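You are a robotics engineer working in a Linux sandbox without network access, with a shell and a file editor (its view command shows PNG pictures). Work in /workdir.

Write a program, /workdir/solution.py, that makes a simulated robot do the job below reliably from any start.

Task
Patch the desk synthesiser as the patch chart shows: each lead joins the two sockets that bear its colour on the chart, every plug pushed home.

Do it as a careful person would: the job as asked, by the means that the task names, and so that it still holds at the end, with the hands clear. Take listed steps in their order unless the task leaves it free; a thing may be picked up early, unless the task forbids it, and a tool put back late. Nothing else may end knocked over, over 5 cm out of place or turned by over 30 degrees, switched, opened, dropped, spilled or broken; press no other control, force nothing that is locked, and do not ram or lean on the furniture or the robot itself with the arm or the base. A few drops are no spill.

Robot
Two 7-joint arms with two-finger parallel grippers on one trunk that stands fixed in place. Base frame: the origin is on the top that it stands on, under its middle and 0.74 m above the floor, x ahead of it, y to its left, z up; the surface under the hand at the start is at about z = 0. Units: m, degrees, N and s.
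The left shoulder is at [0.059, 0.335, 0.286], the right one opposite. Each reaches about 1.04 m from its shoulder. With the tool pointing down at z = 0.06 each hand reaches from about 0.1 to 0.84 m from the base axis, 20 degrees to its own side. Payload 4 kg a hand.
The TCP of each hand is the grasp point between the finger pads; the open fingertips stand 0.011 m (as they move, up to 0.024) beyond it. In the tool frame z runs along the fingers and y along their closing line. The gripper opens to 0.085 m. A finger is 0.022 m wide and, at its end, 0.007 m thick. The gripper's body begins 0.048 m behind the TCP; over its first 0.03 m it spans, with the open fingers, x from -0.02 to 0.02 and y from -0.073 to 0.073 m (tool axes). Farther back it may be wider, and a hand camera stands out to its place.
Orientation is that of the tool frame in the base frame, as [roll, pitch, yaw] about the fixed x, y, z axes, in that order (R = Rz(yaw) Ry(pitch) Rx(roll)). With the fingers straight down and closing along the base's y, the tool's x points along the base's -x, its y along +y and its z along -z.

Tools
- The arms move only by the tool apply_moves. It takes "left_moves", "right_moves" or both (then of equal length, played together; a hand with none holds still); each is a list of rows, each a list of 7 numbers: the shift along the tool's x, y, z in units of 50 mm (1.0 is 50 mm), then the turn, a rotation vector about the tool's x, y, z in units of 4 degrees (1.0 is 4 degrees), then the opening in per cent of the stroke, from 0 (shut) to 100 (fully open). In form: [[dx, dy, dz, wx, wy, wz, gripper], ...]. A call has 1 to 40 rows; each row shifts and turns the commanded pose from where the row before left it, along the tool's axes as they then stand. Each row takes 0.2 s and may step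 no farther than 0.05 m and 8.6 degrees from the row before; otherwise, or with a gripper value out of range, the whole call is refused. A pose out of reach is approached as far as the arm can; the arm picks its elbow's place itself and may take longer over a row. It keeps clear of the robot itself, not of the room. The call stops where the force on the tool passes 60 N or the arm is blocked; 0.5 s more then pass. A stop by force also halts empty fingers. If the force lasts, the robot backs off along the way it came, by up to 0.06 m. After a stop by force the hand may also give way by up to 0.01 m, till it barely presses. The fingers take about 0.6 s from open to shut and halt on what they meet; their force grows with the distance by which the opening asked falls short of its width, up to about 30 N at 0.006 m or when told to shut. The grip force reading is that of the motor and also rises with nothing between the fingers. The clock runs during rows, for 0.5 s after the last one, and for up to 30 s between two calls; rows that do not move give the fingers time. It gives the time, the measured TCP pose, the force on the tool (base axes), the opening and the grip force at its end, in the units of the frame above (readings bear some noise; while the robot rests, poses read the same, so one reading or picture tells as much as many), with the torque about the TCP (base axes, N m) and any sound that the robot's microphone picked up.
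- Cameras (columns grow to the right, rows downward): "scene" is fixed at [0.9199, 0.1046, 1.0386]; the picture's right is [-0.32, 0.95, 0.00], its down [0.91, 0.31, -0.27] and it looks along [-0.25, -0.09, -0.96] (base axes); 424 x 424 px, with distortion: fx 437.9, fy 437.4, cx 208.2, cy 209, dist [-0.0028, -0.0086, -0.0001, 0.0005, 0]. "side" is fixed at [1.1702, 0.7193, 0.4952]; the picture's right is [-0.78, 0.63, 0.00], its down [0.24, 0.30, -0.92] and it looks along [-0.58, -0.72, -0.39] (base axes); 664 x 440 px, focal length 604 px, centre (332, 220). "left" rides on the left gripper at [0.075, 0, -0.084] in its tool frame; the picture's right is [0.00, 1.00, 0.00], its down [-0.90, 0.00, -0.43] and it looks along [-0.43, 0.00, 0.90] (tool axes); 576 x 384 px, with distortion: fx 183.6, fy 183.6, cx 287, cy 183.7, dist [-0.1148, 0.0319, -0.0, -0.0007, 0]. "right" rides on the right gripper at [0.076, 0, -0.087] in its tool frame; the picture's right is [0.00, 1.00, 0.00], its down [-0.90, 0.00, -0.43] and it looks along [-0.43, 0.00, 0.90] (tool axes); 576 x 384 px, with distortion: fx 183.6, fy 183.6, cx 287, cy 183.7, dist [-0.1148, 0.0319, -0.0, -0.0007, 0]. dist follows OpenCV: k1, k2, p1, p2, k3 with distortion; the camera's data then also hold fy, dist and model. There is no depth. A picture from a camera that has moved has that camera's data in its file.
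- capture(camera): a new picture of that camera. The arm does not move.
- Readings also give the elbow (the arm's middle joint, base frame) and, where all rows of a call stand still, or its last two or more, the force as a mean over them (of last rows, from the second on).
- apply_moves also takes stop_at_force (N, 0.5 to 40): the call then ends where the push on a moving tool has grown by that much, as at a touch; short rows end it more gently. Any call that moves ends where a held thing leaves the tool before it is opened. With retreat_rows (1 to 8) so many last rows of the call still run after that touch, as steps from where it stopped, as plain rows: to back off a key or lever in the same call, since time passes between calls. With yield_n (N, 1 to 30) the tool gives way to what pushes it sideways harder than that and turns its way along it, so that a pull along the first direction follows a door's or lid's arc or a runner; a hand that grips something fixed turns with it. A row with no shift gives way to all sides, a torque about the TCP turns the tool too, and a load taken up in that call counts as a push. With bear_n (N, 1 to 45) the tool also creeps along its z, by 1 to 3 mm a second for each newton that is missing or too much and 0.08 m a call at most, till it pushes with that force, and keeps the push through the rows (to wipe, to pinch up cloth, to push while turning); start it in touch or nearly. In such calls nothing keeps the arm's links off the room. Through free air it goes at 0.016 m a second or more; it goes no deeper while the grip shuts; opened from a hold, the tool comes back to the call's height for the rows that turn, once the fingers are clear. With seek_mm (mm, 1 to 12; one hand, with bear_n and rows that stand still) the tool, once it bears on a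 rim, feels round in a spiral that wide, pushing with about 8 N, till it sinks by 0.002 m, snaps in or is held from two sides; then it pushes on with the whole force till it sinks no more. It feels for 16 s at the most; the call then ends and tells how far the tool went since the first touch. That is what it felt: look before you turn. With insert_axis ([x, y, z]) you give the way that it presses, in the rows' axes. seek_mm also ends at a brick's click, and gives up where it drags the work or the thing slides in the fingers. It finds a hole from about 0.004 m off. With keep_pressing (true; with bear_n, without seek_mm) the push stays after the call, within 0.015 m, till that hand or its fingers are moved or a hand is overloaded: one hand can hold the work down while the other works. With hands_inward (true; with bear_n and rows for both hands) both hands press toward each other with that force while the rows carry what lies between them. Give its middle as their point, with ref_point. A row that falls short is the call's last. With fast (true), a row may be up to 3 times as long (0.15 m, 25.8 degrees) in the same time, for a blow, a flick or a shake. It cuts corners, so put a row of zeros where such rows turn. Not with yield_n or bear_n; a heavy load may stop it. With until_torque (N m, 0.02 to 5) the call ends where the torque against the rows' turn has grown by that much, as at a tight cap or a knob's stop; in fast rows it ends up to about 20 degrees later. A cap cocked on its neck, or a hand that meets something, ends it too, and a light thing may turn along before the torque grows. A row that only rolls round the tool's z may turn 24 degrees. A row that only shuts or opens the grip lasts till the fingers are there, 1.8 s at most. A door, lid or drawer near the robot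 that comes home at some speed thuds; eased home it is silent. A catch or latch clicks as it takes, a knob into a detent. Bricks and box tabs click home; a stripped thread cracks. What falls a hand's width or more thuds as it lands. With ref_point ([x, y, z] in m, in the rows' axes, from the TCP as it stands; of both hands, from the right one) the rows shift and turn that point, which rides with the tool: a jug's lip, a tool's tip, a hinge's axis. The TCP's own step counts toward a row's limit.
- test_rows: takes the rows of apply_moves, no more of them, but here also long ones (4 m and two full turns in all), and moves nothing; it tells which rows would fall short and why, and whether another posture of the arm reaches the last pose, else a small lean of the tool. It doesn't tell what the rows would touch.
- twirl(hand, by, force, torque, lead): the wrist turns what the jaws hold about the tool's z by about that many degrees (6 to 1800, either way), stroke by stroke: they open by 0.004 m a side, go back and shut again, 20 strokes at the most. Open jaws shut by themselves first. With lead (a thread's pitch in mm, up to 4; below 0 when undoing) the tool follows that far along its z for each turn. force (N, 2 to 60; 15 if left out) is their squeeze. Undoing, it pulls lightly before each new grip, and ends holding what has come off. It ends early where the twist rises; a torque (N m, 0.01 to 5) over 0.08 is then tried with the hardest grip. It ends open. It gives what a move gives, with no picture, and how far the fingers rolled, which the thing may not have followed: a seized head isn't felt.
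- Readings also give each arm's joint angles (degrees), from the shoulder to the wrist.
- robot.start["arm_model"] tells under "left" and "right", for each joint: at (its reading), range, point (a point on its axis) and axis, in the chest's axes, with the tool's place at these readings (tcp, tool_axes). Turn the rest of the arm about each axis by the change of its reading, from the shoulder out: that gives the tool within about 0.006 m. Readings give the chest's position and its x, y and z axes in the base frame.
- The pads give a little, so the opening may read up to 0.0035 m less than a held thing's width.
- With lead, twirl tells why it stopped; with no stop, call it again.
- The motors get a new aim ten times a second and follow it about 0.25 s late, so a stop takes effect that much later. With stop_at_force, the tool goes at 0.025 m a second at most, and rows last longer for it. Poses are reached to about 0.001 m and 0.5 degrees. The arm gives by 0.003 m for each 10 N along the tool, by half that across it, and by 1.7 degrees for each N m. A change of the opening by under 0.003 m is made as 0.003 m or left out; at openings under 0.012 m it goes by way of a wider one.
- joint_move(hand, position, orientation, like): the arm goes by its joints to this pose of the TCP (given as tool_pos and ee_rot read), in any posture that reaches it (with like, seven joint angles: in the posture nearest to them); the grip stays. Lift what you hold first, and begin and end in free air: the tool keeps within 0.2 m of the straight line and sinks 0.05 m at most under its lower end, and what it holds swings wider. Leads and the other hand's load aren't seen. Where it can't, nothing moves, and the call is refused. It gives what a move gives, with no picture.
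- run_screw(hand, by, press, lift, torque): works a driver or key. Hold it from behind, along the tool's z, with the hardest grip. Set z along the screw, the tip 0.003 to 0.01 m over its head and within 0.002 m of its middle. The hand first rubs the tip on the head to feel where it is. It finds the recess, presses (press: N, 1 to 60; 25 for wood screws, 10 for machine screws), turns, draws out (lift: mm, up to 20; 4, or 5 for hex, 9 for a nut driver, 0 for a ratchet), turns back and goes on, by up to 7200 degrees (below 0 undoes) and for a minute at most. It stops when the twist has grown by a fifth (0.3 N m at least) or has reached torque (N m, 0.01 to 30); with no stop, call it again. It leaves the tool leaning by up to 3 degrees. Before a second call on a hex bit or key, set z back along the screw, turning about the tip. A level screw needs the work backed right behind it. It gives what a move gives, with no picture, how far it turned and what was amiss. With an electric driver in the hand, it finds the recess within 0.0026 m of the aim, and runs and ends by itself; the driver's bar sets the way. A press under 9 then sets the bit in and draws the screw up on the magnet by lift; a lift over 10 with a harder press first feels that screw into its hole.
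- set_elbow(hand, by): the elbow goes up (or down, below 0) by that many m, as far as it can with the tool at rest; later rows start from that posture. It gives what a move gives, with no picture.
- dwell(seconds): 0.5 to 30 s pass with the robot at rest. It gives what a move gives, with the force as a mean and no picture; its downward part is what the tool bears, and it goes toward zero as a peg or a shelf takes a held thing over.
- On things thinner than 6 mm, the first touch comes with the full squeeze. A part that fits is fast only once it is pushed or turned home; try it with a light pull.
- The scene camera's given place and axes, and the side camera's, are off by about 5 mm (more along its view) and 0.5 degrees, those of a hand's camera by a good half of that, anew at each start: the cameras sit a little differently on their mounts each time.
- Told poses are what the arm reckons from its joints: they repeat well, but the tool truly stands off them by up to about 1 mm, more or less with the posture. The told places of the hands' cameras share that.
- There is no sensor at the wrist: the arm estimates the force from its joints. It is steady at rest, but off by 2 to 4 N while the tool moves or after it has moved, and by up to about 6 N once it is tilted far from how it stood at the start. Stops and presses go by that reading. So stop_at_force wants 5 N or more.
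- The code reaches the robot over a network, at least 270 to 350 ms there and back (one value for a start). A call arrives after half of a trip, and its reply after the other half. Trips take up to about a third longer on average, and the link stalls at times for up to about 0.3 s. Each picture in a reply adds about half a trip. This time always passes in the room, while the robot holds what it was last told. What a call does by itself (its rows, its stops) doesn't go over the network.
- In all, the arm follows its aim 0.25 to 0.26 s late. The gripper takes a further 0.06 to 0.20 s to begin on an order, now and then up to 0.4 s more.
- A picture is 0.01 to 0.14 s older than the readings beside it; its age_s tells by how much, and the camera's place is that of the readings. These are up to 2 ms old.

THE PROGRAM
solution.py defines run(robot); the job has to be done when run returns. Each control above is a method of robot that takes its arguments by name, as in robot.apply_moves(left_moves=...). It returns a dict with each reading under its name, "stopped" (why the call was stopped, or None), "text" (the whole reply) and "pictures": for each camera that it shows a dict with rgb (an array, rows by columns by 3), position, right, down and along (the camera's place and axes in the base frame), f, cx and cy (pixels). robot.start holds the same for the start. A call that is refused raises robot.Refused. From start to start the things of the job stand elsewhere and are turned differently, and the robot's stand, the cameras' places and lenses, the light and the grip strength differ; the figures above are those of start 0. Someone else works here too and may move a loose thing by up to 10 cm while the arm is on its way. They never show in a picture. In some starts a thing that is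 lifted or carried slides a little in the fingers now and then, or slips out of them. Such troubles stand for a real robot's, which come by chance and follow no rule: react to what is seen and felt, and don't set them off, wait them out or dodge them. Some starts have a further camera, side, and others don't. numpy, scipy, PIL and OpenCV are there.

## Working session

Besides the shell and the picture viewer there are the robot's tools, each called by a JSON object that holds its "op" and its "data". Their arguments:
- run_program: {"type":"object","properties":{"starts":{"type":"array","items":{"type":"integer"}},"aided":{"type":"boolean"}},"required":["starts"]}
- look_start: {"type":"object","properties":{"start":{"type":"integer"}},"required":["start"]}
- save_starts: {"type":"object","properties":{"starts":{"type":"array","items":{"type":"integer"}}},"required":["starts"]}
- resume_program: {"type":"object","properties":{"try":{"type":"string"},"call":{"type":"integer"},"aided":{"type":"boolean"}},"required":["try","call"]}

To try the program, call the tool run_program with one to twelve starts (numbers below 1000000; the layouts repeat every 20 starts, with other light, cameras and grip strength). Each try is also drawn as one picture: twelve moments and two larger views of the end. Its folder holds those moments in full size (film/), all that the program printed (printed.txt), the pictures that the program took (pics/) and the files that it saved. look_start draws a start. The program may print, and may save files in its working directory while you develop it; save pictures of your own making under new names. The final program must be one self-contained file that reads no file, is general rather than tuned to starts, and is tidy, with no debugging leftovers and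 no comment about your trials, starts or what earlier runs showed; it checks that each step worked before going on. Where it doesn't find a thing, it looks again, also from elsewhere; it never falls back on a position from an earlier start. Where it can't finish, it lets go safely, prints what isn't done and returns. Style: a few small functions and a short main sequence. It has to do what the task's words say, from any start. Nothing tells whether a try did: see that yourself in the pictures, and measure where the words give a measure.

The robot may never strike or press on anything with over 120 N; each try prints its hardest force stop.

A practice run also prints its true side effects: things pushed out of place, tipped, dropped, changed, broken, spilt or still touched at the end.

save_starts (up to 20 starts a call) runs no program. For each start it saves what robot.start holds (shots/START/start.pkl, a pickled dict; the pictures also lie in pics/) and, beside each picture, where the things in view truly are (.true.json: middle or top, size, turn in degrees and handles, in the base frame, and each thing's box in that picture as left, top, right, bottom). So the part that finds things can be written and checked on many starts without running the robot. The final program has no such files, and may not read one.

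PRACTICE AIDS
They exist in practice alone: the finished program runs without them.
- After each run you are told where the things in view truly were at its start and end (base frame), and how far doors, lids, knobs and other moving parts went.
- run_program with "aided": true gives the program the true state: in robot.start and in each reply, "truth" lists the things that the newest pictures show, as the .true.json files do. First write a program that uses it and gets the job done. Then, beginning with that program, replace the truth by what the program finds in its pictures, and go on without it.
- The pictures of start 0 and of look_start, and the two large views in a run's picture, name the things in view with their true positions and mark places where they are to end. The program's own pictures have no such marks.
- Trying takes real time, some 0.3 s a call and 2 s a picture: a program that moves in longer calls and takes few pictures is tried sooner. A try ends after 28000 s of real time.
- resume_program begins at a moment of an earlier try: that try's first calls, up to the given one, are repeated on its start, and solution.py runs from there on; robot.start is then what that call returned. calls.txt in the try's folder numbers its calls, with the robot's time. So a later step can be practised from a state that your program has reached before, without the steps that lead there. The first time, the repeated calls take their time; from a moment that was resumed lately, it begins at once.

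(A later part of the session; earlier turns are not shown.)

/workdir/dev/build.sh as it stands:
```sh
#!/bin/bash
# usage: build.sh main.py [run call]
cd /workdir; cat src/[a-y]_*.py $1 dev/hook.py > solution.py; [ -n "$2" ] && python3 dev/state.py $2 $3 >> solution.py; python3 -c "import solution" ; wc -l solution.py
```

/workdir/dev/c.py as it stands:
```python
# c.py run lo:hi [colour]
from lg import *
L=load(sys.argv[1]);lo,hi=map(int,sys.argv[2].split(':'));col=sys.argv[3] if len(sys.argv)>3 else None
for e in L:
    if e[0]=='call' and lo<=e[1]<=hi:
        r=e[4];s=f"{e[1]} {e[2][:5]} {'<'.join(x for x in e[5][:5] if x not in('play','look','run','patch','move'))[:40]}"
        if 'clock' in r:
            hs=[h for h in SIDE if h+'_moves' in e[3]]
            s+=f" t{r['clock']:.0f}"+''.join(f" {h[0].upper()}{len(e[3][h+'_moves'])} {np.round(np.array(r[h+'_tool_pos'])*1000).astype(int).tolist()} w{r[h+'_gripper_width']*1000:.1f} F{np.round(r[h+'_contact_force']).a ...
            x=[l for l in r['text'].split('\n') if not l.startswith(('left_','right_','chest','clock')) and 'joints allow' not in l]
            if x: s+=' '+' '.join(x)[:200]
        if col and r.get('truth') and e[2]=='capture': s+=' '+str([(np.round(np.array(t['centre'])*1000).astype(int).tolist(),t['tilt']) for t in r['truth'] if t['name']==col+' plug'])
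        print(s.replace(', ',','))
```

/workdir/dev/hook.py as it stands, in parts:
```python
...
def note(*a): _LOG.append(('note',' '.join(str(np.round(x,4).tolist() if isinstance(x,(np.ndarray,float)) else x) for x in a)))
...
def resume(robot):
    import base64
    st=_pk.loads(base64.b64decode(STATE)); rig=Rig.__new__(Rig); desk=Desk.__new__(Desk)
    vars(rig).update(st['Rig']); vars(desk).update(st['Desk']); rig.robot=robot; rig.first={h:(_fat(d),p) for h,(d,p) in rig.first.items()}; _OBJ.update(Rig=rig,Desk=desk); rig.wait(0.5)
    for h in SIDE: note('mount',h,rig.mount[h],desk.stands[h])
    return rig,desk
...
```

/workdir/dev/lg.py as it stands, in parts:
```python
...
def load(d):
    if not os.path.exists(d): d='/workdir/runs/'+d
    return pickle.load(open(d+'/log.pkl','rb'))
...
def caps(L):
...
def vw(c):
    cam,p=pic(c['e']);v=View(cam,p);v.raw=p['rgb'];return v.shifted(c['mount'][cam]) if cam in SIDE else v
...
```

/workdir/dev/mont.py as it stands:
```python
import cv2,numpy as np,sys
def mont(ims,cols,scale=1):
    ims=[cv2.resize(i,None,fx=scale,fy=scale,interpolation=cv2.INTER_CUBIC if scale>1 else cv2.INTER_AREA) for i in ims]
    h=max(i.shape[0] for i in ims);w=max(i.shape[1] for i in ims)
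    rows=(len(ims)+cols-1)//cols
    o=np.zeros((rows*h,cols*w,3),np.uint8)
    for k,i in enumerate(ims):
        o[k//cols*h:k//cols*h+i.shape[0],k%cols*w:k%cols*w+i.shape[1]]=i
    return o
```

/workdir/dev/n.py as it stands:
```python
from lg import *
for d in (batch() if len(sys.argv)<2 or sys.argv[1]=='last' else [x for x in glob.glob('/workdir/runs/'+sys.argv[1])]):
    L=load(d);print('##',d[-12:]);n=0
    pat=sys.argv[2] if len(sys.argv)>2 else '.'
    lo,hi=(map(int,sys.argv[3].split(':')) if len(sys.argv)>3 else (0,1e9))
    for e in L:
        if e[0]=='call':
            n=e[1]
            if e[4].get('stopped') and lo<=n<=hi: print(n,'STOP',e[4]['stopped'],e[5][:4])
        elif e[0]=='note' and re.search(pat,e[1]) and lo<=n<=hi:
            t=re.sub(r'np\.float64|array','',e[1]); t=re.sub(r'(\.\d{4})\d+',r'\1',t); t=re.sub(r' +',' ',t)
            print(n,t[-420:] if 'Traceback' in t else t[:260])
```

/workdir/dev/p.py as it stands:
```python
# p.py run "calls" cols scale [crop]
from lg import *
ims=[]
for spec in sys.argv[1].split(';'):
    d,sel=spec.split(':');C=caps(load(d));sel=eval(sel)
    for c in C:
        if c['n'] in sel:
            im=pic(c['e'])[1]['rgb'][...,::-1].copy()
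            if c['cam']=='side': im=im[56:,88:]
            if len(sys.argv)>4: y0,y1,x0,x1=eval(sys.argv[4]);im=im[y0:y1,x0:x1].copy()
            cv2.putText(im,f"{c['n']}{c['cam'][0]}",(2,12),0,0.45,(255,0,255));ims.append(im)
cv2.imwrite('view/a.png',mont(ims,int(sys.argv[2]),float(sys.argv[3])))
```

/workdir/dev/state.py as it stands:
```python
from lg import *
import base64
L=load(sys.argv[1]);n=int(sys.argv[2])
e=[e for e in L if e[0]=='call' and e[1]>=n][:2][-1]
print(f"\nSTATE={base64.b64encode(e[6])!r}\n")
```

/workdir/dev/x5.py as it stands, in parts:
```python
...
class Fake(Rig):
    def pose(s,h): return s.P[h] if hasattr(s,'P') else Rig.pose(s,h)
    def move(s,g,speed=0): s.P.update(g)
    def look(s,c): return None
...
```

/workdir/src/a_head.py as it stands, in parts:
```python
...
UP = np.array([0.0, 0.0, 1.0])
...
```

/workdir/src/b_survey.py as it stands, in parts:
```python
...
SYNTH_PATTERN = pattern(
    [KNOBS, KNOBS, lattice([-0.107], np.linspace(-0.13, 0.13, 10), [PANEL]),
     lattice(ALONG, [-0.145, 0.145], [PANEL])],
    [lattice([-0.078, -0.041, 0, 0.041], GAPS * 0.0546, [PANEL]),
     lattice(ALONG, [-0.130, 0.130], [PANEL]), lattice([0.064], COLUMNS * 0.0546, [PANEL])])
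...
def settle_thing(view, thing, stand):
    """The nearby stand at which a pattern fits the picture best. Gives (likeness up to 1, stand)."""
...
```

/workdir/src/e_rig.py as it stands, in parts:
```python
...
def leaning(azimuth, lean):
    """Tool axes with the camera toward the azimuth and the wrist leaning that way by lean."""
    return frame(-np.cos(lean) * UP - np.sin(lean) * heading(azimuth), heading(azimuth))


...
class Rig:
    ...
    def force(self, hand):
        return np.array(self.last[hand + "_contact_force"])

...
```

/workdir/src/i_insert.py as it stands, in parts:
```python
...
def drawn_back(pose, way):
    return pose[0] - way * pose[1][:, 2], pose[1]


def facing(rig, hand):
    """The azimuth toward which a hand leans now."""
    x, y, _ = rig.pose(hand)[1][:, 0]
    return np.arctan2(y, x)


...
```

```bash
cd /workdir; python3 dev/n.py 025_start38 'follow|search|mount|review'; python3 dev/c.py 025_start35 174:190 none q | cut -c1-360; python3 dev/n.py 025_start35 'tested.*short' ;python3 dev/c.py 025_start26 424:436 none q | cut -c1-360; python3 dev/n.py 025_start26 'tested.*short'
```

```text
## /025_start38
25 mount left [0.0002, -0.0006, 0.0019, -0.009, 0.0008, -0.0022] [0.5181, 0.0183, -0.0009, 0.0001]
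48 mount right [-0.0014, -0.0013, -0.0007, 0.0008, 0.0012, -0.005] [0.5185, 0.0184, 0.0004, 0.0073]
438 search (np.float32(26.9912), (0.02), (-0.0260), (-0.1919))
438 follow 0 17 [0.02, -0.0242, 0.0, -0.1925]
730 review left [(-1.7), (-1.0), (-4.0), (-2.2), (-1.2), (-1.7), (-1.2), (-2.2), (-2.2), 99.0, (-1.7), (9.3)]
737 review right [(-2.0), (-2.2), (-2.7), (-2.0), (-0.7), (-2.0), (-3.0), (-2.5), (-3.2), 99.0, 99.0, (-2.5)]
744 search (np.float32(11.7848), (-0.004), (0.002), (0.0174))
744 follow 2 2 [-0.0, -0.0004, 0.0, 0.0015]
744 review left [(-2.5), (-1.7), (-1.7), (-2.2), (-0.7), (-3.0), (-3.0), 99.0, (-2.0), (-14.5), (-1.2), (-2.0)]
751 search (np.float32(13.0), (-0.002), (0.0), (-0.0174))
751 follow 2 2 [-0.0002, -0.0, 0.0, -0.0002]
751 review right [(-3.0), (-1.7), (-2.7), (-3.2), (-0.7), (-2.7), (-2.2), (-2.2), (-3.5), (-3.0), 99.0, (-2.5)]
758 search (np.float32(9.2520), (0.0), (-0.004), (0.0))
758 follow 2 1 [-0.0008, 0.0003, 0.0, -0.0079]
758 review left [99.0, (-0.5), (-2.2), (-0.2), (-0.7), (-1.5), (-4.0), (-2.5), (-11.2), (-1.7), (-2.2), (-1.0)]
174 test_ _p<let_go<plug_in
175 apply _p<let_go<plug_in t280 R14 [488,-74,250] w25.2 F[-1,-1,0] q[32,19,-24,112,64,48,76]
176 captu persist
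177 apply _p<travel<park t283 R4 [488,-74,270] w25.2 F[-2,-1,1] q[31,17,-25,110,60,49,80]
178 test_ _p<travel<park<pick_up
179 apply _p<travel<park t288 R23 [479,-500,320] w25.2 F[0,-1,0] q[-23,20,-1,80,0,81,116]
180 captu likely_places<pick_up<take_both
181 test_ _p<travel<look_down<pick_up
182 apply _p<travel<look_down t294 L37 [691,64,246] w25.2 F[0,3,0] q[23,68,-24,1,23,110,76] left hand out of reach,approached as far as the arm can: row 17 (row 17: joint 4 at its end (1 is at the shoulder); short by 0.007 m and 0.0 degrees)
183 apply _p<grip<back_off<persist t295 L1 [691,64,246] w25.2 F[0,3,0] q[23,68,-24,1,23,110,76]
184 apply _p<grip<back_off<persist t296 R1 [478,-500,320] w25.2 F[0,0,1] q[-23,20,-1,80,0,81,116]
185 apply _p<travel<park t298 L4 [690,64,252] w25.2 F[1,1,-1] q[22,68,-24,1,23,110,76] left hand out of reach,approached as far as the arm can: row 2 (row 2: joint 4 at its end (1 is at the shoulder); short by 0.006 m and 0.0 degrees)
186 joint unwind<park<pick_up<take_both t302
187 captu likely_places<pick_up<take_both
188 test_ _p<travel<look_down<pick_up
189 apply _p<travel<look_down t308 L37 [690,65,246] w25.2 F[1,3,-2] q[22,68,-22,2,22,110,76] left hand out of reach,approached as far as the arm can: row 17 (row 17: joint 4 at its end (1 is at the shoulder); short by 0.008 m and 0.0 degrees)
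190 captu persist<<module>
## /025_start35
181 tested {'stopped': None, 'text': 'left hand would fall short: row 17, 18, 19, 20, 21, 22, 23, 24, 25, 26, 27, 28, 29, 30, 31, 32, 33, 34, 35, 37 (row 17: joint 4 at its end (1 is at the shoulder); short by 0.007 m and 0.0 degrees; no clear posture reaches the 
188 tested {'stopped': None, 'text': 'left hand would fall short: row 17, 18, 19, 20, 21, 22, 23, 24, 25, 26, 27, 28, 29, 30, 31, 32, 33, 34, 35, 37 (row 17: joint 4 at its end (1 is at the shoulder); short by 0.008 m and 0.0 degrees; no clear posture reaches the 
424 apply _p<inspect t689 L8 [508,151,233] w9.7 F[-2,0,-1] q[-19,22,-63,122,78,38,88] R8 [450,35,210] w9.7 F[2,-1,0] q[41,20,-14,123,102,22,60]
425 captu measure_hold<inspect<persist
426 captu measure_hold<inspect<persist
427 test_ _p<inspect<persist
428 apply _p<inspect t697 L22 [454,233,211] w9.7 F[1,-1,-1] q[-30,108,-156,116,81,118,175] R22 [495,105,232] w9.7 F[2,0,0] q[26,29,-32,101,56,26,123]
429 captu measure_hold<inspect<persist
430 captu measure_hold<inspect<persist
431 test_ _p<come_over<take_aim<plug_in
432 apply _p<come_over<take_aim t701 L5 [453,232,208] w9.7 F[2,1,-2] q[-30,108,-156,117,81,117,175] R5 [471,85,215] w9.7 F[2,0,0] q[32,26,-25,107,62,24,111] left hand out of reach,approached as far as the arm can: row 2 (row 2: joint 6,7 at its end (1 is at the shoulder); short by 0.012 m and 1.0 degrees)
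433 test_ _p<side_by_side<persist
434 apply _p<side_by_side t706 L15 [467,184,270] w9.7 F[0,1,-2] q[-32,74,-130,126,88,98,113] R15 [468,54,270] w9.7 F[2,0,-1] q[25,19,-32,106,50,30,119]
435 test_ _p<inspect<persist
436 apply _p<inspect t709 L8 [508,151,233] w9.7 F[-1,-1,-1] q[-20,66,-109,122,97,98,83] R8 [450,34,210] w9.7 F[2,1,1] q[43,21,-13,126,115,26,46]
## /025_start26
431 tested {'stopped': None, 'text': 'left hand would fall short: row 2, 3, 4 (row 2: joint 6, 7 at its end (1 is at the shoulder); short by 0.012 m and 1.0 degrees; another posture of the arm reaches the last pose)'}
443 tested {'stopped': None, 'text': 'left hand would fall short: row 2, 3, 4 (row 2: joint 6, 7 at its end (1 is at the shoulder); short by 0.01 m and 0.0 degrees; another posture of the arm reaches the last pose)'}
```

```bash
cd /workdir; python3 dev/n.py 025_start38 'align|follow|take|dangling|spot' 340:445; python3 dev/c.py 025_start38 360:440 | grep -v test_ | cut -c1-200
```

```text
## /025_start38
351 align right 8 [-0.3, -0.4, -0.3]
394 spot left 0.679 (4, 5)
403 dangling 0.9381 [0.0, 0.021, -0.006]
403 take right [0.5167, 0.2962, 0.1606] [-0.0815, 0.0595, -0.9949] [20, 24]
406 take right [0.5164, 0.2961, 0.1594] [-0.0962, 0.0484, -0.9942] [22, 24, 22]
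411 spot right 0.9794 (8, 1)
424 dangling 0.916 [-0.015, 0.015, 0.003]
424 take left [0.425, -0.2267, 0.1649] [0.1124, 0.0797, -0.9905] [22, 24]
427 take left [0.425, -0.2267, 0.1652] [0.1126, 0.072, -0.991] [22, 24, 24]
438 follow 0 17 [0.02, -0.0242, 0.0, -0.1925]
438 align right 9 [0.0, -0.4, -0.2]
438 align left 8 [0.1, -0.2, -0.1]
442 align left 9 [-0.3, 0.1, -0.0]
442 align right 5 [-0.7, -0.1, -0.1]
360 apply _p<grip<close_on_plug<slide_in t588 R1 [550,15,93] w9.7 F[0,1,-2]
361 apply _p<nudge<press<push_home t589 R2 [550,15,93] w9.7 F[-2,0,3]
362 apply _p<nudge<press<push_home t590 R2 [549,15,93] w9.7 F[-2,0,7]
363 apply _p<nudge<press<push_home t592 R2 [549,15,92] w9.7 F[-2,0,10]
364 apply _p<nudge<press<push_home t593 R2 [549,15,91] w9.7 F[-2,0,14]
365 apply _p<nudge<press<push_home t594 R2 [549,15,91] w9.7 F[-2,1,17]
366 apply _p<nudge<press<push_home t595 R2 [549,15,86] w9.7 F[-2,1,15] heard: snap
367 apply _p<nudge<push_home<plug_in t597 R3 [550,15,86] w9.7 F[-4,-2,24]
368 apply _p<nudge<relax<push_home t598 R2 [550,15,86] w9.7 F[1,2,-1]
369 apply _p<grip<let_go<plug_in t599 R1 [549,15,85] w25.2 F[0,2,-2]
370 apply _p<let_go<plug_in t601 R4 [529,8,112] w25.2 F[0,2,-2]
372 apply _p<let_go<plug_in t605 R14 [528,6,250] w25.2 F[0,0,-3]
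373 captu persist
374 apply _p<travel<park t607 R4 [528,6,270] w25.2 F[0,2,-3]
376 apply _p<travel<park t614 R28 [481,-500,318] w25.2 F[1,1,-1]
377 captu likely_places<pick_up<take_both
379 apply _p<travel<look_down t618 L9 [406,323,150] w25.2 F[0,1,1]
380 apply _p<travel<look_down t619 L4 [406,323,120] w25.2 F[-2,1,0]
381 captu look_down<pick_up<take_both
383 apply _p<travel<pinch t622 L4 [411,240,100] w25.2 F[-2,-1,0]
384 apply _p<travel<pinch t623 L4 [409,240,59] w25.2 F[-1,0,-1]
385 captu pinch<pick_up<take_both
386 apply _p<pinch<pick_up t626 L4 [409,244,32] w25.2 F[-1,0,3]
387 apply _p<pinch<pick_up t627 L4 [408,243,24] w25.2 F[-1,-1,3]
388 dwell wait<pinch<pick_up<take_both t629
389 apply _p<grip<close_on_plug<pinch t630 L1 [408,243,24] w9.7 F[-2,-1,2]
390 apply _p<pinch<pick_up t632 L4 [408,243,64] w9.7 F[-1,0,0]
392 apply _p<pinch<pick_up t636 L13 [409,244,304] w9.7 F[-1,-1,1]
394 apply _p<pinch<pick_up t640 L16 [500,242,369] w9.7 F[-1,0,0]
396 apply _p<travel<let_dangle t642 L5 [449,261,425] w9.7 F[-1,0,1]
398 apply _p<travel<let_dangle t650 R32 [576,177,271] w42.0 F[-1,0,-1]
399 apply _p<travel<let_dangle t652 R4 [577,176,250] w42.0 F[-1,1,0]
400 apply _p<find_dangling<hand_over t653 R4 [576,177,250] w42.0 F[0,0,-1]
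401 captu find_dangling<hand_over<take_both
402 apply _p<find_dangling<hand_over t656 R5 [472,225,239] w42.0 F[0,0,-1]
403 captu find_dangling<hand_over<take_both
405 apply _p<hand_over<take_both t659 R5 [488,260,178] w42.0 F[-1,1,-1]
406 captu hand_over<take_both<persist
407 apply _p<hand_over<take_both t661 R5 [508,282,178] w42.0 F[-1,1,-2]
408 captu hand_over<take_both<persist
409 apply _p<grip<close_on_plug<hand_over t664 R1 [508,282,178] w9.7 F[-1,1,-2]
411 apply _p<side_by_side<hand_over t668 L15 [517,342,270] w9.7 F[0,-2,2] R15 [517,213,270] w9.7 F[-1,1,-1]
412 apply _p<side_by_side<let_dangle t670 L4 [517,343,270] w9.7 F[0,-1,1] R4 [517,212,270] w9.7 F[0,1,-1]
414 apply _p<side_by_side<let_dangle t677 L28 [440,-177,272] w9.7 F[1,0,1] R28 [439,-307,271] w9.7 F[-1,1,-2]
416 apply _p<let_dangle<hand_over t680 L9 [440,-241,190] w9.7 F[-1,0,1] R9 [371,-264,390] w9.7 F[0,-1,-1]
417 apply _p<grip<let_dangle<hand_over t682 L1 [440,-241,190] w43.3 F[-1,0,1]
418 apply _p<let_dangle<hand_over t683 L4 [402,-197,229] w43.3 F[0,-1,0]
419 dwell wait<let_dangle<hand_over<take_both t687
421 apply _p<find_dangling<hand_over t689 L5 [497,-140,250] w43.3 F[-1,-1,0]
422 captu find_dangling<hand_over<take_both
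423 apply _p<find_dangling<hand_over t692 L5 [395,-189,239] w43.3 F[-1,-1,0]
424 captu find_dangling<hand_over<take_both
426 apply _p<hand_over<take_both t694 L4 [392,-192,182] w43.3 F[-1,-2,0]
427 captu hand_over<take_both<persist
428 apply _p<hand_over<take_both t697 L5 [413,-216,182] w43.3 F[0,1,1]
429 captu hand_over<take_both<persist
430 apply _p<grip<close_on_plug<hand_over t699 L1 [413,-216,182] w9.7 F[0,0,1]
432 apply _p<side_by_side<hand_over t702 L9 [440,-177,270] w9.7 F[0,-1,-1] R9 [439,-307,270] w9.7 F[-1,1,-1]
434 apply _p<side_by_side t707 L17 [478,138,269] w9.7 F[-2,-2,1] R17 [477,8,269] w9.7 F[-1,1,-2]
436 apply _p<inspect t709 L4 [514,113,232] w9.7 F[-1,0,0] R4 [461,-3,210] w9.7 F[-1,1,-2]
437 captu measure_hold<inspect<persist
438 captu measure_hold<inspect<persist
440 apply _p<inspect t714 L9 [496,137,209] w9.7 F[-1,-1,0] R9 [523,10,232] w9.7 F[-1,1,-3]
```

```bash
cd /workdir; python3 dev/p.py "025_start38:[265,373,377,401,403,422,424,437,502]" 3 0.8
```

```text
(no output)
```

View /workdir/view/a.png

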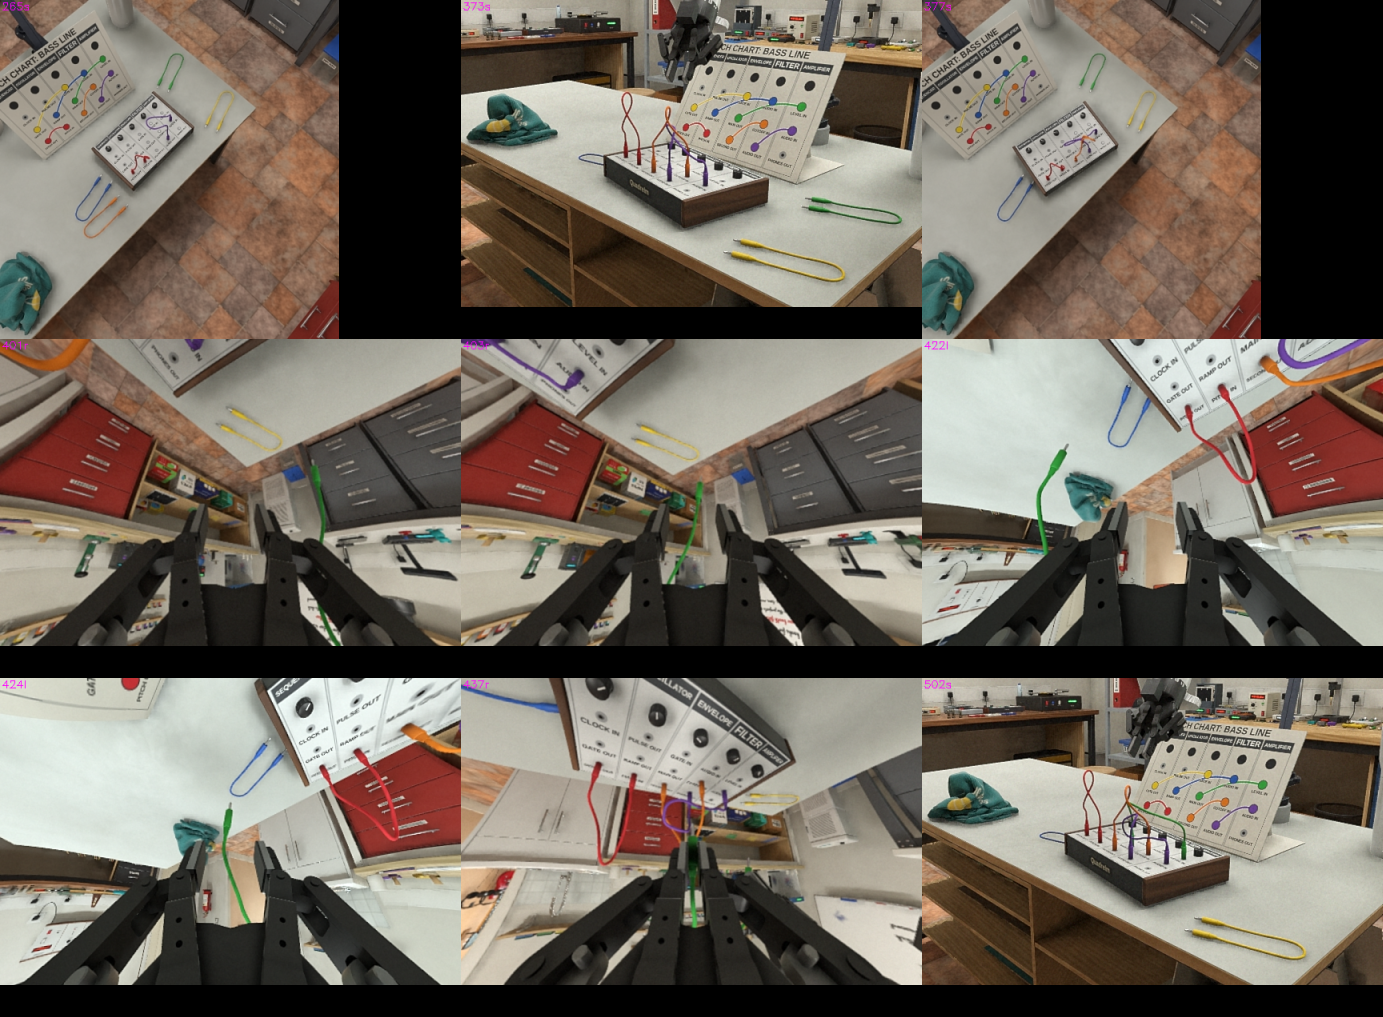

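```bash
cd /workdir; cat > dev/y1.py <<'E'
from lg import *
C=caps(load(sys.argv[1]))
for c in C:
    if c['cam'] in('side','scene') and c['synth'] is not None:
        v=vw(c); best=max((settle_thing(v,SYNTH_PATTERN,c['synth']*[1,1,0,1]+np.array([dx,dy,0,dw])) for dx,dy,dw in([0,0,0],[0.02,-0.024,-0.19])),key=lambda r:r[0])
        print(c['n'],c['cam'],round(best[0],2),best[1])
E
python3 dev/y1.py 025_start38; python3 dev/p.py "025_start38:[261,373,502]" 3 1.6 "(60,330,130,420)"
```

```text
52 scene 0.9 [0.511  0.0272 0.     0.0127]
154 side 0.84 [0.5159 0.0272 0.     0.0342]
159 scene 0.89 [0.5109 0.0271 0.     0.0163]
261 side 0.84 [0.5173 0.0279 0.     0.0352]
265 scene 0.89 [0.5108 0.0275 0.     0.0149]
373 side 0.85 [ 0.5443  0.0009  0.     -0.1823]
377 scene 0.89 [ 0.5329  0.0043  0.     -0.1869]
502 side 0.83 [ 0.5447  0.0022  0.     -0.173 ]
506 scene 0.86 [ 0.535   0.0028  0.     -0.2032]
609 side 0.85 [ 0.5448  0.0017  0.     -0.1732]
614 scene 0.87 [ 0.5408 -0.0017  0.     -0.1932]
722 side 0.8 [ 0.5449  0.0018  0.     -0.1705]
762 side 0.8 [ 0.5445  0.0019  0.     -0.1685]
```

View /workdir/view/a.png

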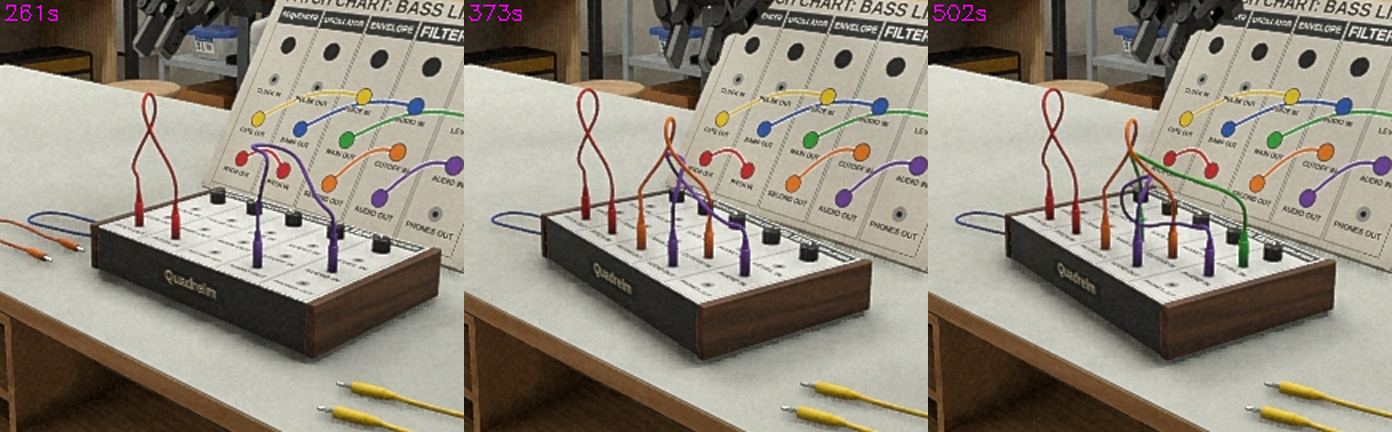

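```bash
cd /workdir; python3 dev/c.py 025_start38 305:360 | grep -v test_ | cut -c1-170;  python3 dev/p.py "025_start38:range(308,356)" 3 0.8
```

```text
305 captu measure_hold<inspect<persist
307 apply _p<inspect t499 L9 [457,73,209] w9.7 F[0,-2,-2] R9 [518,-58,231] w9.7 F[-1,2,-2]
308 captu measure_hold<inspect<persist
309 captu measure_hold<inspect<persist
311 apply _p<come_over<take_aim t507 L25 [500,138,154] w9.7 F[-1,-3,0] R25 [479,-57,182] w9.7 F[-1,2,-2]
312 captu come_over<take_aim<plug_in
314 apply _p<take_aim<plug_in t510 L7 [513,87,107] w9.7 F[0,-2,2]
315 dwell wait<take_aim<plug_in<persist t511
316 captu sight_socket<take_aim<plug_in
317 apply _p<take_aim<plug_in t513 L4 [514,87,95] w9.7 F[-2,-3,2]
318 apply _p<nudge<feel_for_socket<plug_in t515 L6 [514,88,92] w9.7 F[-5,-1,14]
319 apply _p<nudge<feel_for_socket<plug_in t516 L2 [514,90,94] w9.7 F[-2,-1,-1]
320 apply _p<nudge<feel_for_socket<plug_in t519 L6 [513,89,90] w9.7 F[-3,-2,6]
321 apply _p<nudge<press<slide_in t520 L2 [513,89,88] w9.7 F[-3,-2,9]
322 apply _p<nudge<press<slide_in t521 L2 [513,89,85] w9.7 F[-2,-3,10]
323 apply _p<nudge<press<slide_in t522 L2 [513,89,84] w9.7 F[-3,-2,15]
324 apply _p<nudge<relax<slide_in t524 L2 [513,89,85] w9.7 F[-1,-4,1]
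325 apply _p<grip<slide_in<plug_in t525 L1 [512,89,85] w18.9 F[-2,-2,3]
327 apply _p<slide_in<plug_in t527 L4 [516,86,92] w19.1 F[0,-2,-1]
328 apply _p<grip<close_on_plug<slide_in t528 L1 [515,86,92] w9.7 F[-2,-2,-1]
329 apply _p<nudge<press<push_home t529 L2 [515,86,92] w9.7 F[-3,-2,5]
330 apply _p<nudge<press<push_home t530 L2 [515,86,92] w9.7 F[-4,0,10]
331 apply _p<nudge<press<push_home t532 L2 [515,86,91] w9.7 F[-5,0,14]
332 apply _p<nudge<press<push_home t533 L2 [515,86,90] w9.7 F[-5,-1,17]
333 apply _p<nudge<press<push_home t534 L2 [514,86,89] w9.7 F[-4,-2,20]
334 apply _p<nudge<press<push_home t535 L2 [514,86,85] w9.7 F[-1,-2,18] heard: snap
335 apply _p<nudge<push_home<plug_in t537 L3 [514,86,82] w9.7 F[-5,-1,26]
336 apply _p<nudge<relax<push_home t538 L2 [515,85,83] w9.7 F[-3,-3,2]
337 apply _p<grip<let_go<plug_in t539 L1 [515,86,83] w25.2 F[-1,-2,0]
338 apply _p<let_go<plug_in t541 L4 [509,107,109] w24.8 F[-1,-1,-1]
340 apply _p<let_go<plug_in t545 L14 [509,108,250] w25.2 F[-2,-2,0]
341 apply _p<travel<park t546 L4 [509,108,270] w25.2 F[-3,-1,-1]
343 apply _p<travel<park t555 L38 [479,500,322] w25.2 F[-1,0,1]
344 joint unwind<settle_arm<park<come_over<take_ai t568
346 apply _p<come_over<take_aim t570 R4 [496,-4,161] w9.7 F[-1,1,-3]
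347 captu come_over<take_aim<plug_in
349 apply _p<take_aim<plug_in t573 R7 [541,12,108] w9.7 F[0,0,-2]
350 dwell wait<take_aim<plug_in<persist t574
351 captu sight_socket<take_aim<plug_in
352 apply _p<take_aim<plug_in t577 R4 [541,11,97] w9.7 F[-1,2,-1]
353 apply _p<nudge<feel_for_socket<plug_in t579 R6 [541,12,91] w9.7 F[-2,0,4]
354 apply _p<nudge<press<slide_in t580 R2 [540,12,90] w9.7 F[-2,0,6]
355 apply _p<nudge<press<slide_in t581 R2 [540,12,87] w9.7 F[-1,1,5]
356 apply _p<nudge<press<slide_in t582 R2 [540,12,86] w9.7 F[-2,-1,9]
357 apply _p<nudge<relax<slide_in t584 R2 [541,12,87] w9.7 F[1,0,-1]
358 apply _p<grip<slide_in<plug_in t585 R1 [540,12,87] w18.1 F[0,1,-2]
359 apply _p<slide_in<plug_in t586 R4 [549,14,92] w18.1 F[-1,2,-3]
360 apply _p<grip<close_on_plug<slide_in t588 R1 [550,15,93] w9.7 F[0,1,-2]
```

View /workdir/view/a.png

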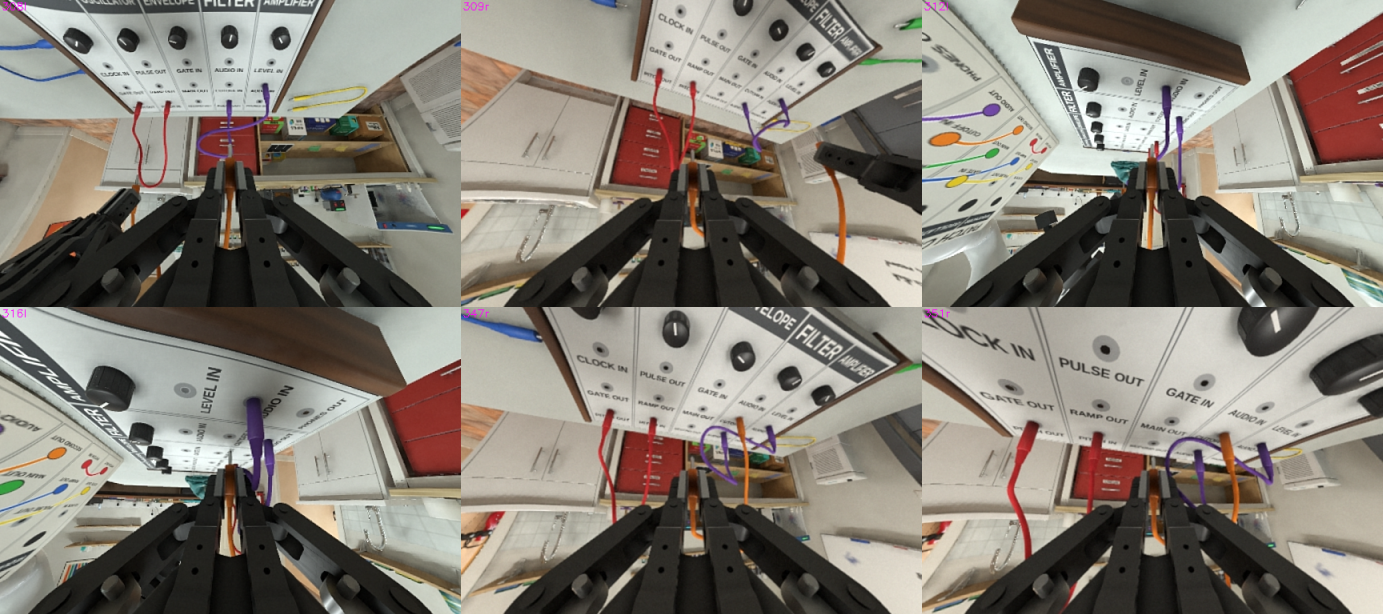

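```bash
cd /workdir; cat > dev/m9.py <<'E'
def run(robot):
    rig,desk=resume(robot)
    hand='right'
    rig.look('side');rig.look('right')
    p0,axes=rig.pose(hand)
    position, axes = drawn_back(rig.pose(hand), 0.035)
    rig.move({hand: (position, axes)}, 0.08)
    rig.look('side');rig.look('right')
    for z in np.arange(position[2]+0.02,0.26,0.02):
        rig.move({hand: (np.r_[position[:2], z], axes)}, 0.08)
        rig.look('side');rig.look('right')
E
dev/build.sh dev/m9.py 025_start38 369; sed -n '368,371p' runs/025_start38/calls.txt | cut -c1-150
```

```text
1431 solution.py
368 597.9 s apply_moves
369 599.3 s apply_moves
370 601.2 s apply_moves
371 601.5 s test_rows
```

{"op": "resume_program", "data": {"try": "025_start38", "call": 369}}

```text
start 38: the program ran to its end; ended at 624 s after 27 calls; force stops 0; side effects: none; picture: runs/026_start38/film.png
truly, at the start (base frame, m): red patch lead middle [0.419, -0.326, 0.002]; red plug middle [0.445, -0.239, 0.005], turned -174.0 degrees; red plug middle [0.401, -0.237, 0.005], turned 179.0 degrees; yellow patch lead middle [0.598, 0.323, 0.002]; yellow plug middle [0.647, 0.246, 0.005], turned -154.0 degrees; yellow plug middle [0.605, 0.232, 0.005], turned -158.0 degrees; blue patch lead middle [0.519, -0.27, 0.002]; blue plug middle [0.521, -0.179, 0.005], turned 7.0 degrees; blue plug middle [0.478, -0.189, 0.005], turned -164.0 degrees; green patch lead middle [0.356, 0.314, 0.002]; green plug middle [0.41, 0.241, 0.005], turned -156.0 degrees; green plug middle [0.369, 0.224, 0.005], turned -62.0 degrees; orange patch lead middle [0.588, -0.287, 0.002]; orange plug middle [0.612, -0.199, 0.005], turned -178.0 degrees; orange plug middle [0.569, -0.198, 0.005],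 turned -180.0 degrees; purple patch lead middle [0.499, 0.31, 0.002]
truly, at the end (base frame, m): red patch lead middle [0.572, -0.086, 0.147]; red plug middle [0.555, -0.119, 0.063], turned -7.0 degrees; red plug middle [0.564, -0.064, 0.063], turned 130.0 degrees; yellow patch lead middle [0.598, 0.323, 0.002]; yellow plug middle [0.647, 0.246, 0.005], turned -154.0 degrees; yellow plug middle [0.605, 0.232, 0.005], turned -158.0 degrees; blue patch lead middle [0.519, -0.27, 0.002]; blue plug middle [0.521, -0.179, 0.005], turned 7.0 degrees; blue plug middle [0.478, -0.189, 0.005], turned -164.0 degrees; green patch lead middle [0.356, 0.314, 0.002]; green plug middle [0.41, 0.241, 0.005], turned -156.0 degrees; green plug middle [0.369, 0.224, 0.005], turned -62.0 degrees; orange patch lead middle [0.564, 0.033, 0.144]; orange plug middle [0.572, -0.01, 0.063], turned 12.0 degrees; orange plug middle [0.539, 0.051, 0.063], turned 120.0 degrees; purple patch lead middle [0.551, 0.039, 0.13]
```

```bash
cd /workdir; python3 dev/c.py 026_start38 0:30 | grep -v captu| cut -c1-170; python3 dev/p.py "026_start38:[2,5,8,11,14,17,20,23,26]" 5 1.1 "(0,300,150,400)"; cp view/a.png view/b.png;  python3 dev/p.py "026_start38:[3,6,9,12,15,18,21,24,27]" 3 0.8
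```

```text
1 dwell wait<resume<<module> t601
4 apply <module> t604 R4 [528,8,113] w25.2 F[0,2,-2]
7 apply <module> t606 R4 [528,6,131] w25.2 F[0,1,-1]
10 apply <module> t609 R4 [528,7,153] w25.2 F[0,2,-3]
13 apply <module> t612 R4 [528,8,171] w25.6 F[0,4,-4]
16 apply <module> t615 R4 [527,9,191] w26.0 F[-1,8,-8]
19 apply <module> t617 R4 [530,2,204] w25.2 F[5,5,-20]
22 apply <module> t620 R4 [526,8,244] w25.2 F[1,2,-2]
25 apply <module> t623 R4 [528,7,253] w25.2 F[-1,2,-2]
```

View /workdir/view/b.png

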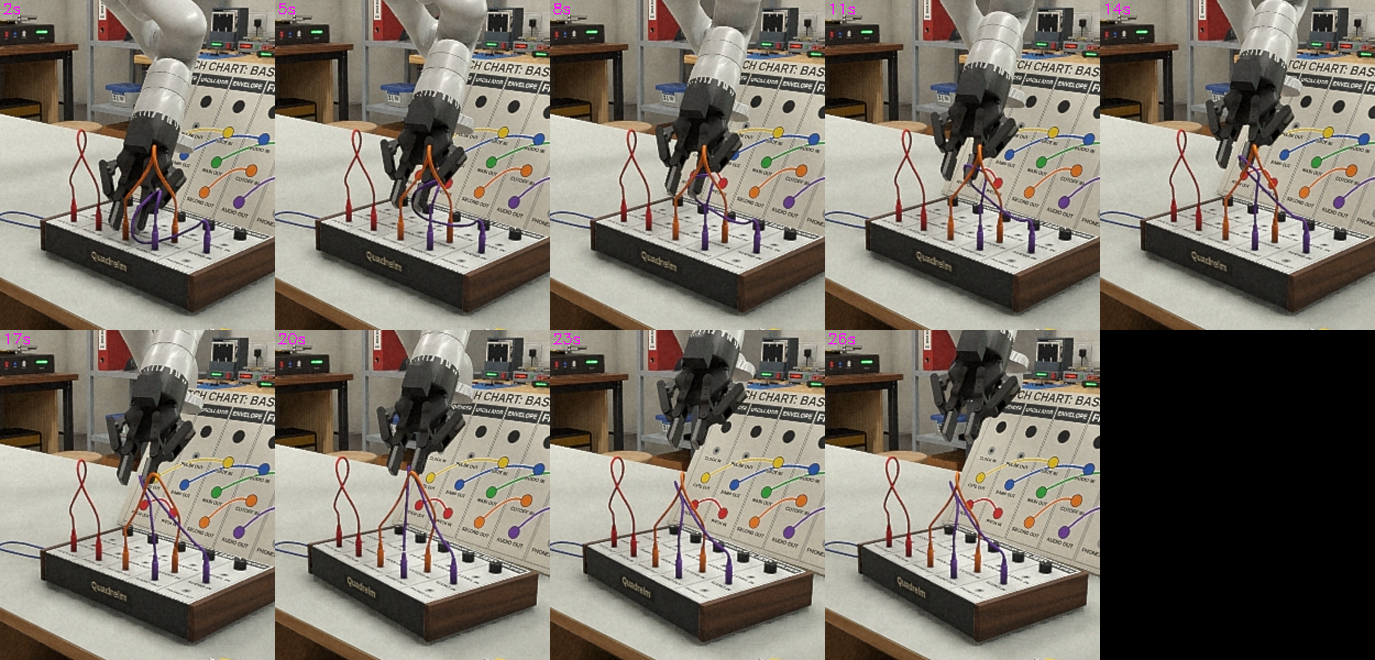

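View /workdir/view/a.png

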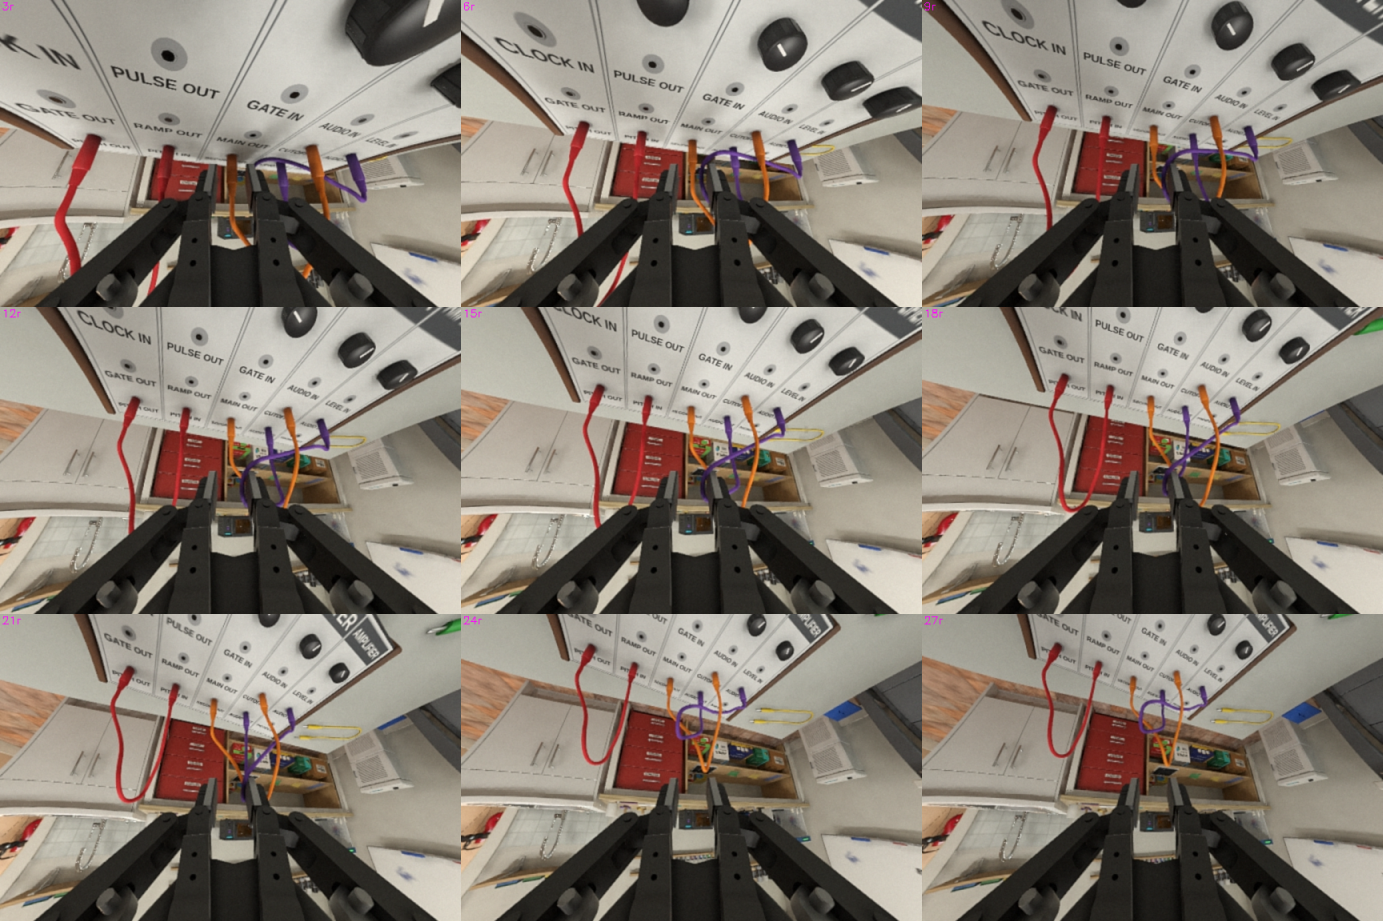

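```bash
cd /workdir; cat > dev/m9.py <<'E'
def run(robot):
    rig,desk=resume(robot)
    hand='right'
    position, axes = drawn_back(rig.pose(hand), 0.035)
    rig.move({hand: (position, axes)}, 0.08)
    for _ in range(4):
        position,axes=rig.pose(hand); f0=rig.force(hand)
        n=int(np.ceil((0.26-position[2])/0.005))
        r=robot.apply_moves(right_moves=[[*(0.1*UP@axes).tolist(),0,0,0,30]]*n,stop_at_force=5); rig.last=r
        note('stopped',r['stopped'],r['text'][:300])
        rig.look('side');rig.look('right')
        if not r['stopped']: break
        pull=rig.force(hand)-f0; position,axes=rig.pose(hand)
        shift=pull*[1,1,0]/max(-pull[2],3)*(position[2]-0.1); shift*=min(1,0.06/np.linalg.norm(shift))
        note('pull',pull,shift)
        rig.move({hand:(position+shift-0.01*UP,leaning(facing(rig,hand),0))},0.08)
        rig.look('side');rig.look('right')
E
dev/build.sh dev/m9.py 025_start38 369
```

```text
1437 solution.py
```

{"op": "resume_program", "data": {"try": "025_start38", "call": 369}}

```text
start 38: the program ran to its end; ended at 617 s after 11 calls; force stops 0; side effects: none; picture: runs/027_start38/film.png
truly, at the start (base frame, m): red patch lead middle [0.419, -0.326, 0.002]; red plug middle [0.445, -0.239, 0.005], turned -174.0 degrees; red plug middle [0.401, -0.237, 0.005], turned 179.0 degrees; yellow patch lead middle [0.598, 0.323, 0.002]; yellow plug middle [0.647, 0.246, 0.005], turned -154.0 degrees; yellow plug middle [0.605, 0.232, 0.005], turned -158.0 degrees; blue patch lead middle [0.519, -0.27, 0.002]; blue plug middle [0.521, -0.179, 0.005], turned 7.0 degrees; blue plug middle [0.478, -0.189, 0.005], turned -164.0 degrees; green patch lead middle [0.356, 0.314, 0.002]; green plug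 middle [0.41, 0.241, 0.005], turned -156.0 degrees; green plug middle [0.369, 0.224, 0.005], turned -62.0 degrees; orange patch lead middle [0.588, -0.287, 0.002]; orange plug middle [0.612, -0.199, 0.005], turned -178.0 degrees; orange plug middle [0.569, -0.198, 0.005], turned -180.0 degrees; purple patch lead middle [0.499, 0.31, 0.002]
truly, at the end (base frame, m): red patch lead middle [0.57, -0.057, 0.147]; red plug middle [0.559, -0.092, 0.063], turned 1.0 degrees; red plug middle [0.559, -0.037, 0.063], turned 138.0 degrees; yellow patch lead middle [0.598, 0.323, 0.002]; yellow plug middle [0.647, 0.246, 0.005], turned -154.0 degrees; yellow plug middle [0.605, 0.232, 0.005], turned -158.0 degrees; blue patch lead middle [0.519, -0.27, 0.002]; blue plug middle [0.521, -0.179, 0.005], turned 7.0 degrees; blue plug middle [0.478, -0.189, 0.005], turned -164.0 degrees; green patch lead middle [0.356, 0.314, 0.002]; green plug middle [0.41, 0.241, 0.005], turned -156.0 degrees; green plug middle [0.369, 0.224, 0.005], turned -62.0 degrees; orange patch lead middle [0.551, 0.06, 0.142]; orange plug middle [0.559, 0.018, 0.063], turned 20.0 degrees; orange plug middle [0.518, 0.073, 0.063], turned 128.0 degrees; purple patch lead middle [0.531, 0.059, 0.113]
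```

```bash
cd /workdir; python3 dev/c.py 027_start38 0:30 | grep -v captu| cut -c1-270; python3 dev/n.py last 'pull|Trace'; python3 - <<'E'
import sys;sys.path.insert(0,'dev')
from lg import *
C=caps(load('027_start38'));print([c['n'] for c in C if c['cam']=='side'])
open('/tmp/sel','w').write(str([c['n'] for c in C if c['cam']=='side']))
E
python3 dev/p.py "027_start38:$(cat /tmp/sel)" 5 1.1 "(0,300,150,400)"
```

```text
1 dwell wait<resume<<module> t601
2 apply <module> t602 R4 [528,7,112] w25.2 F[0,1,-3]
3 apply <module><_run_code<_run_module_as_main t606 R30 [528,10,182] w25.6 F[-1,4,-4] stopped in row 16 (right hand): the force on the tool changed by as much as was asked; the commanded pose now lies on the row's line,as far along as the tool got
6 apply <module> t610 R8 [512,65,172] w25.2 F[1,0,-1]
9 apply <module><_run_code<_run_module_as_main t616 R18 [511,65,262] w25.2 F[0,0,-2]
## /027_start38
3 STOP stopped in row 16 (right hand): the force on the tool changed by as much as was asked; the commanded pose now lies on the row's line, as far along as the tool got ['run', 'run', '<module>', '_run_code']
5 pull [-0.8, 2.9, -1.7] [-0.016, 0.0578, -0.0]
[4, 7, 10]
```

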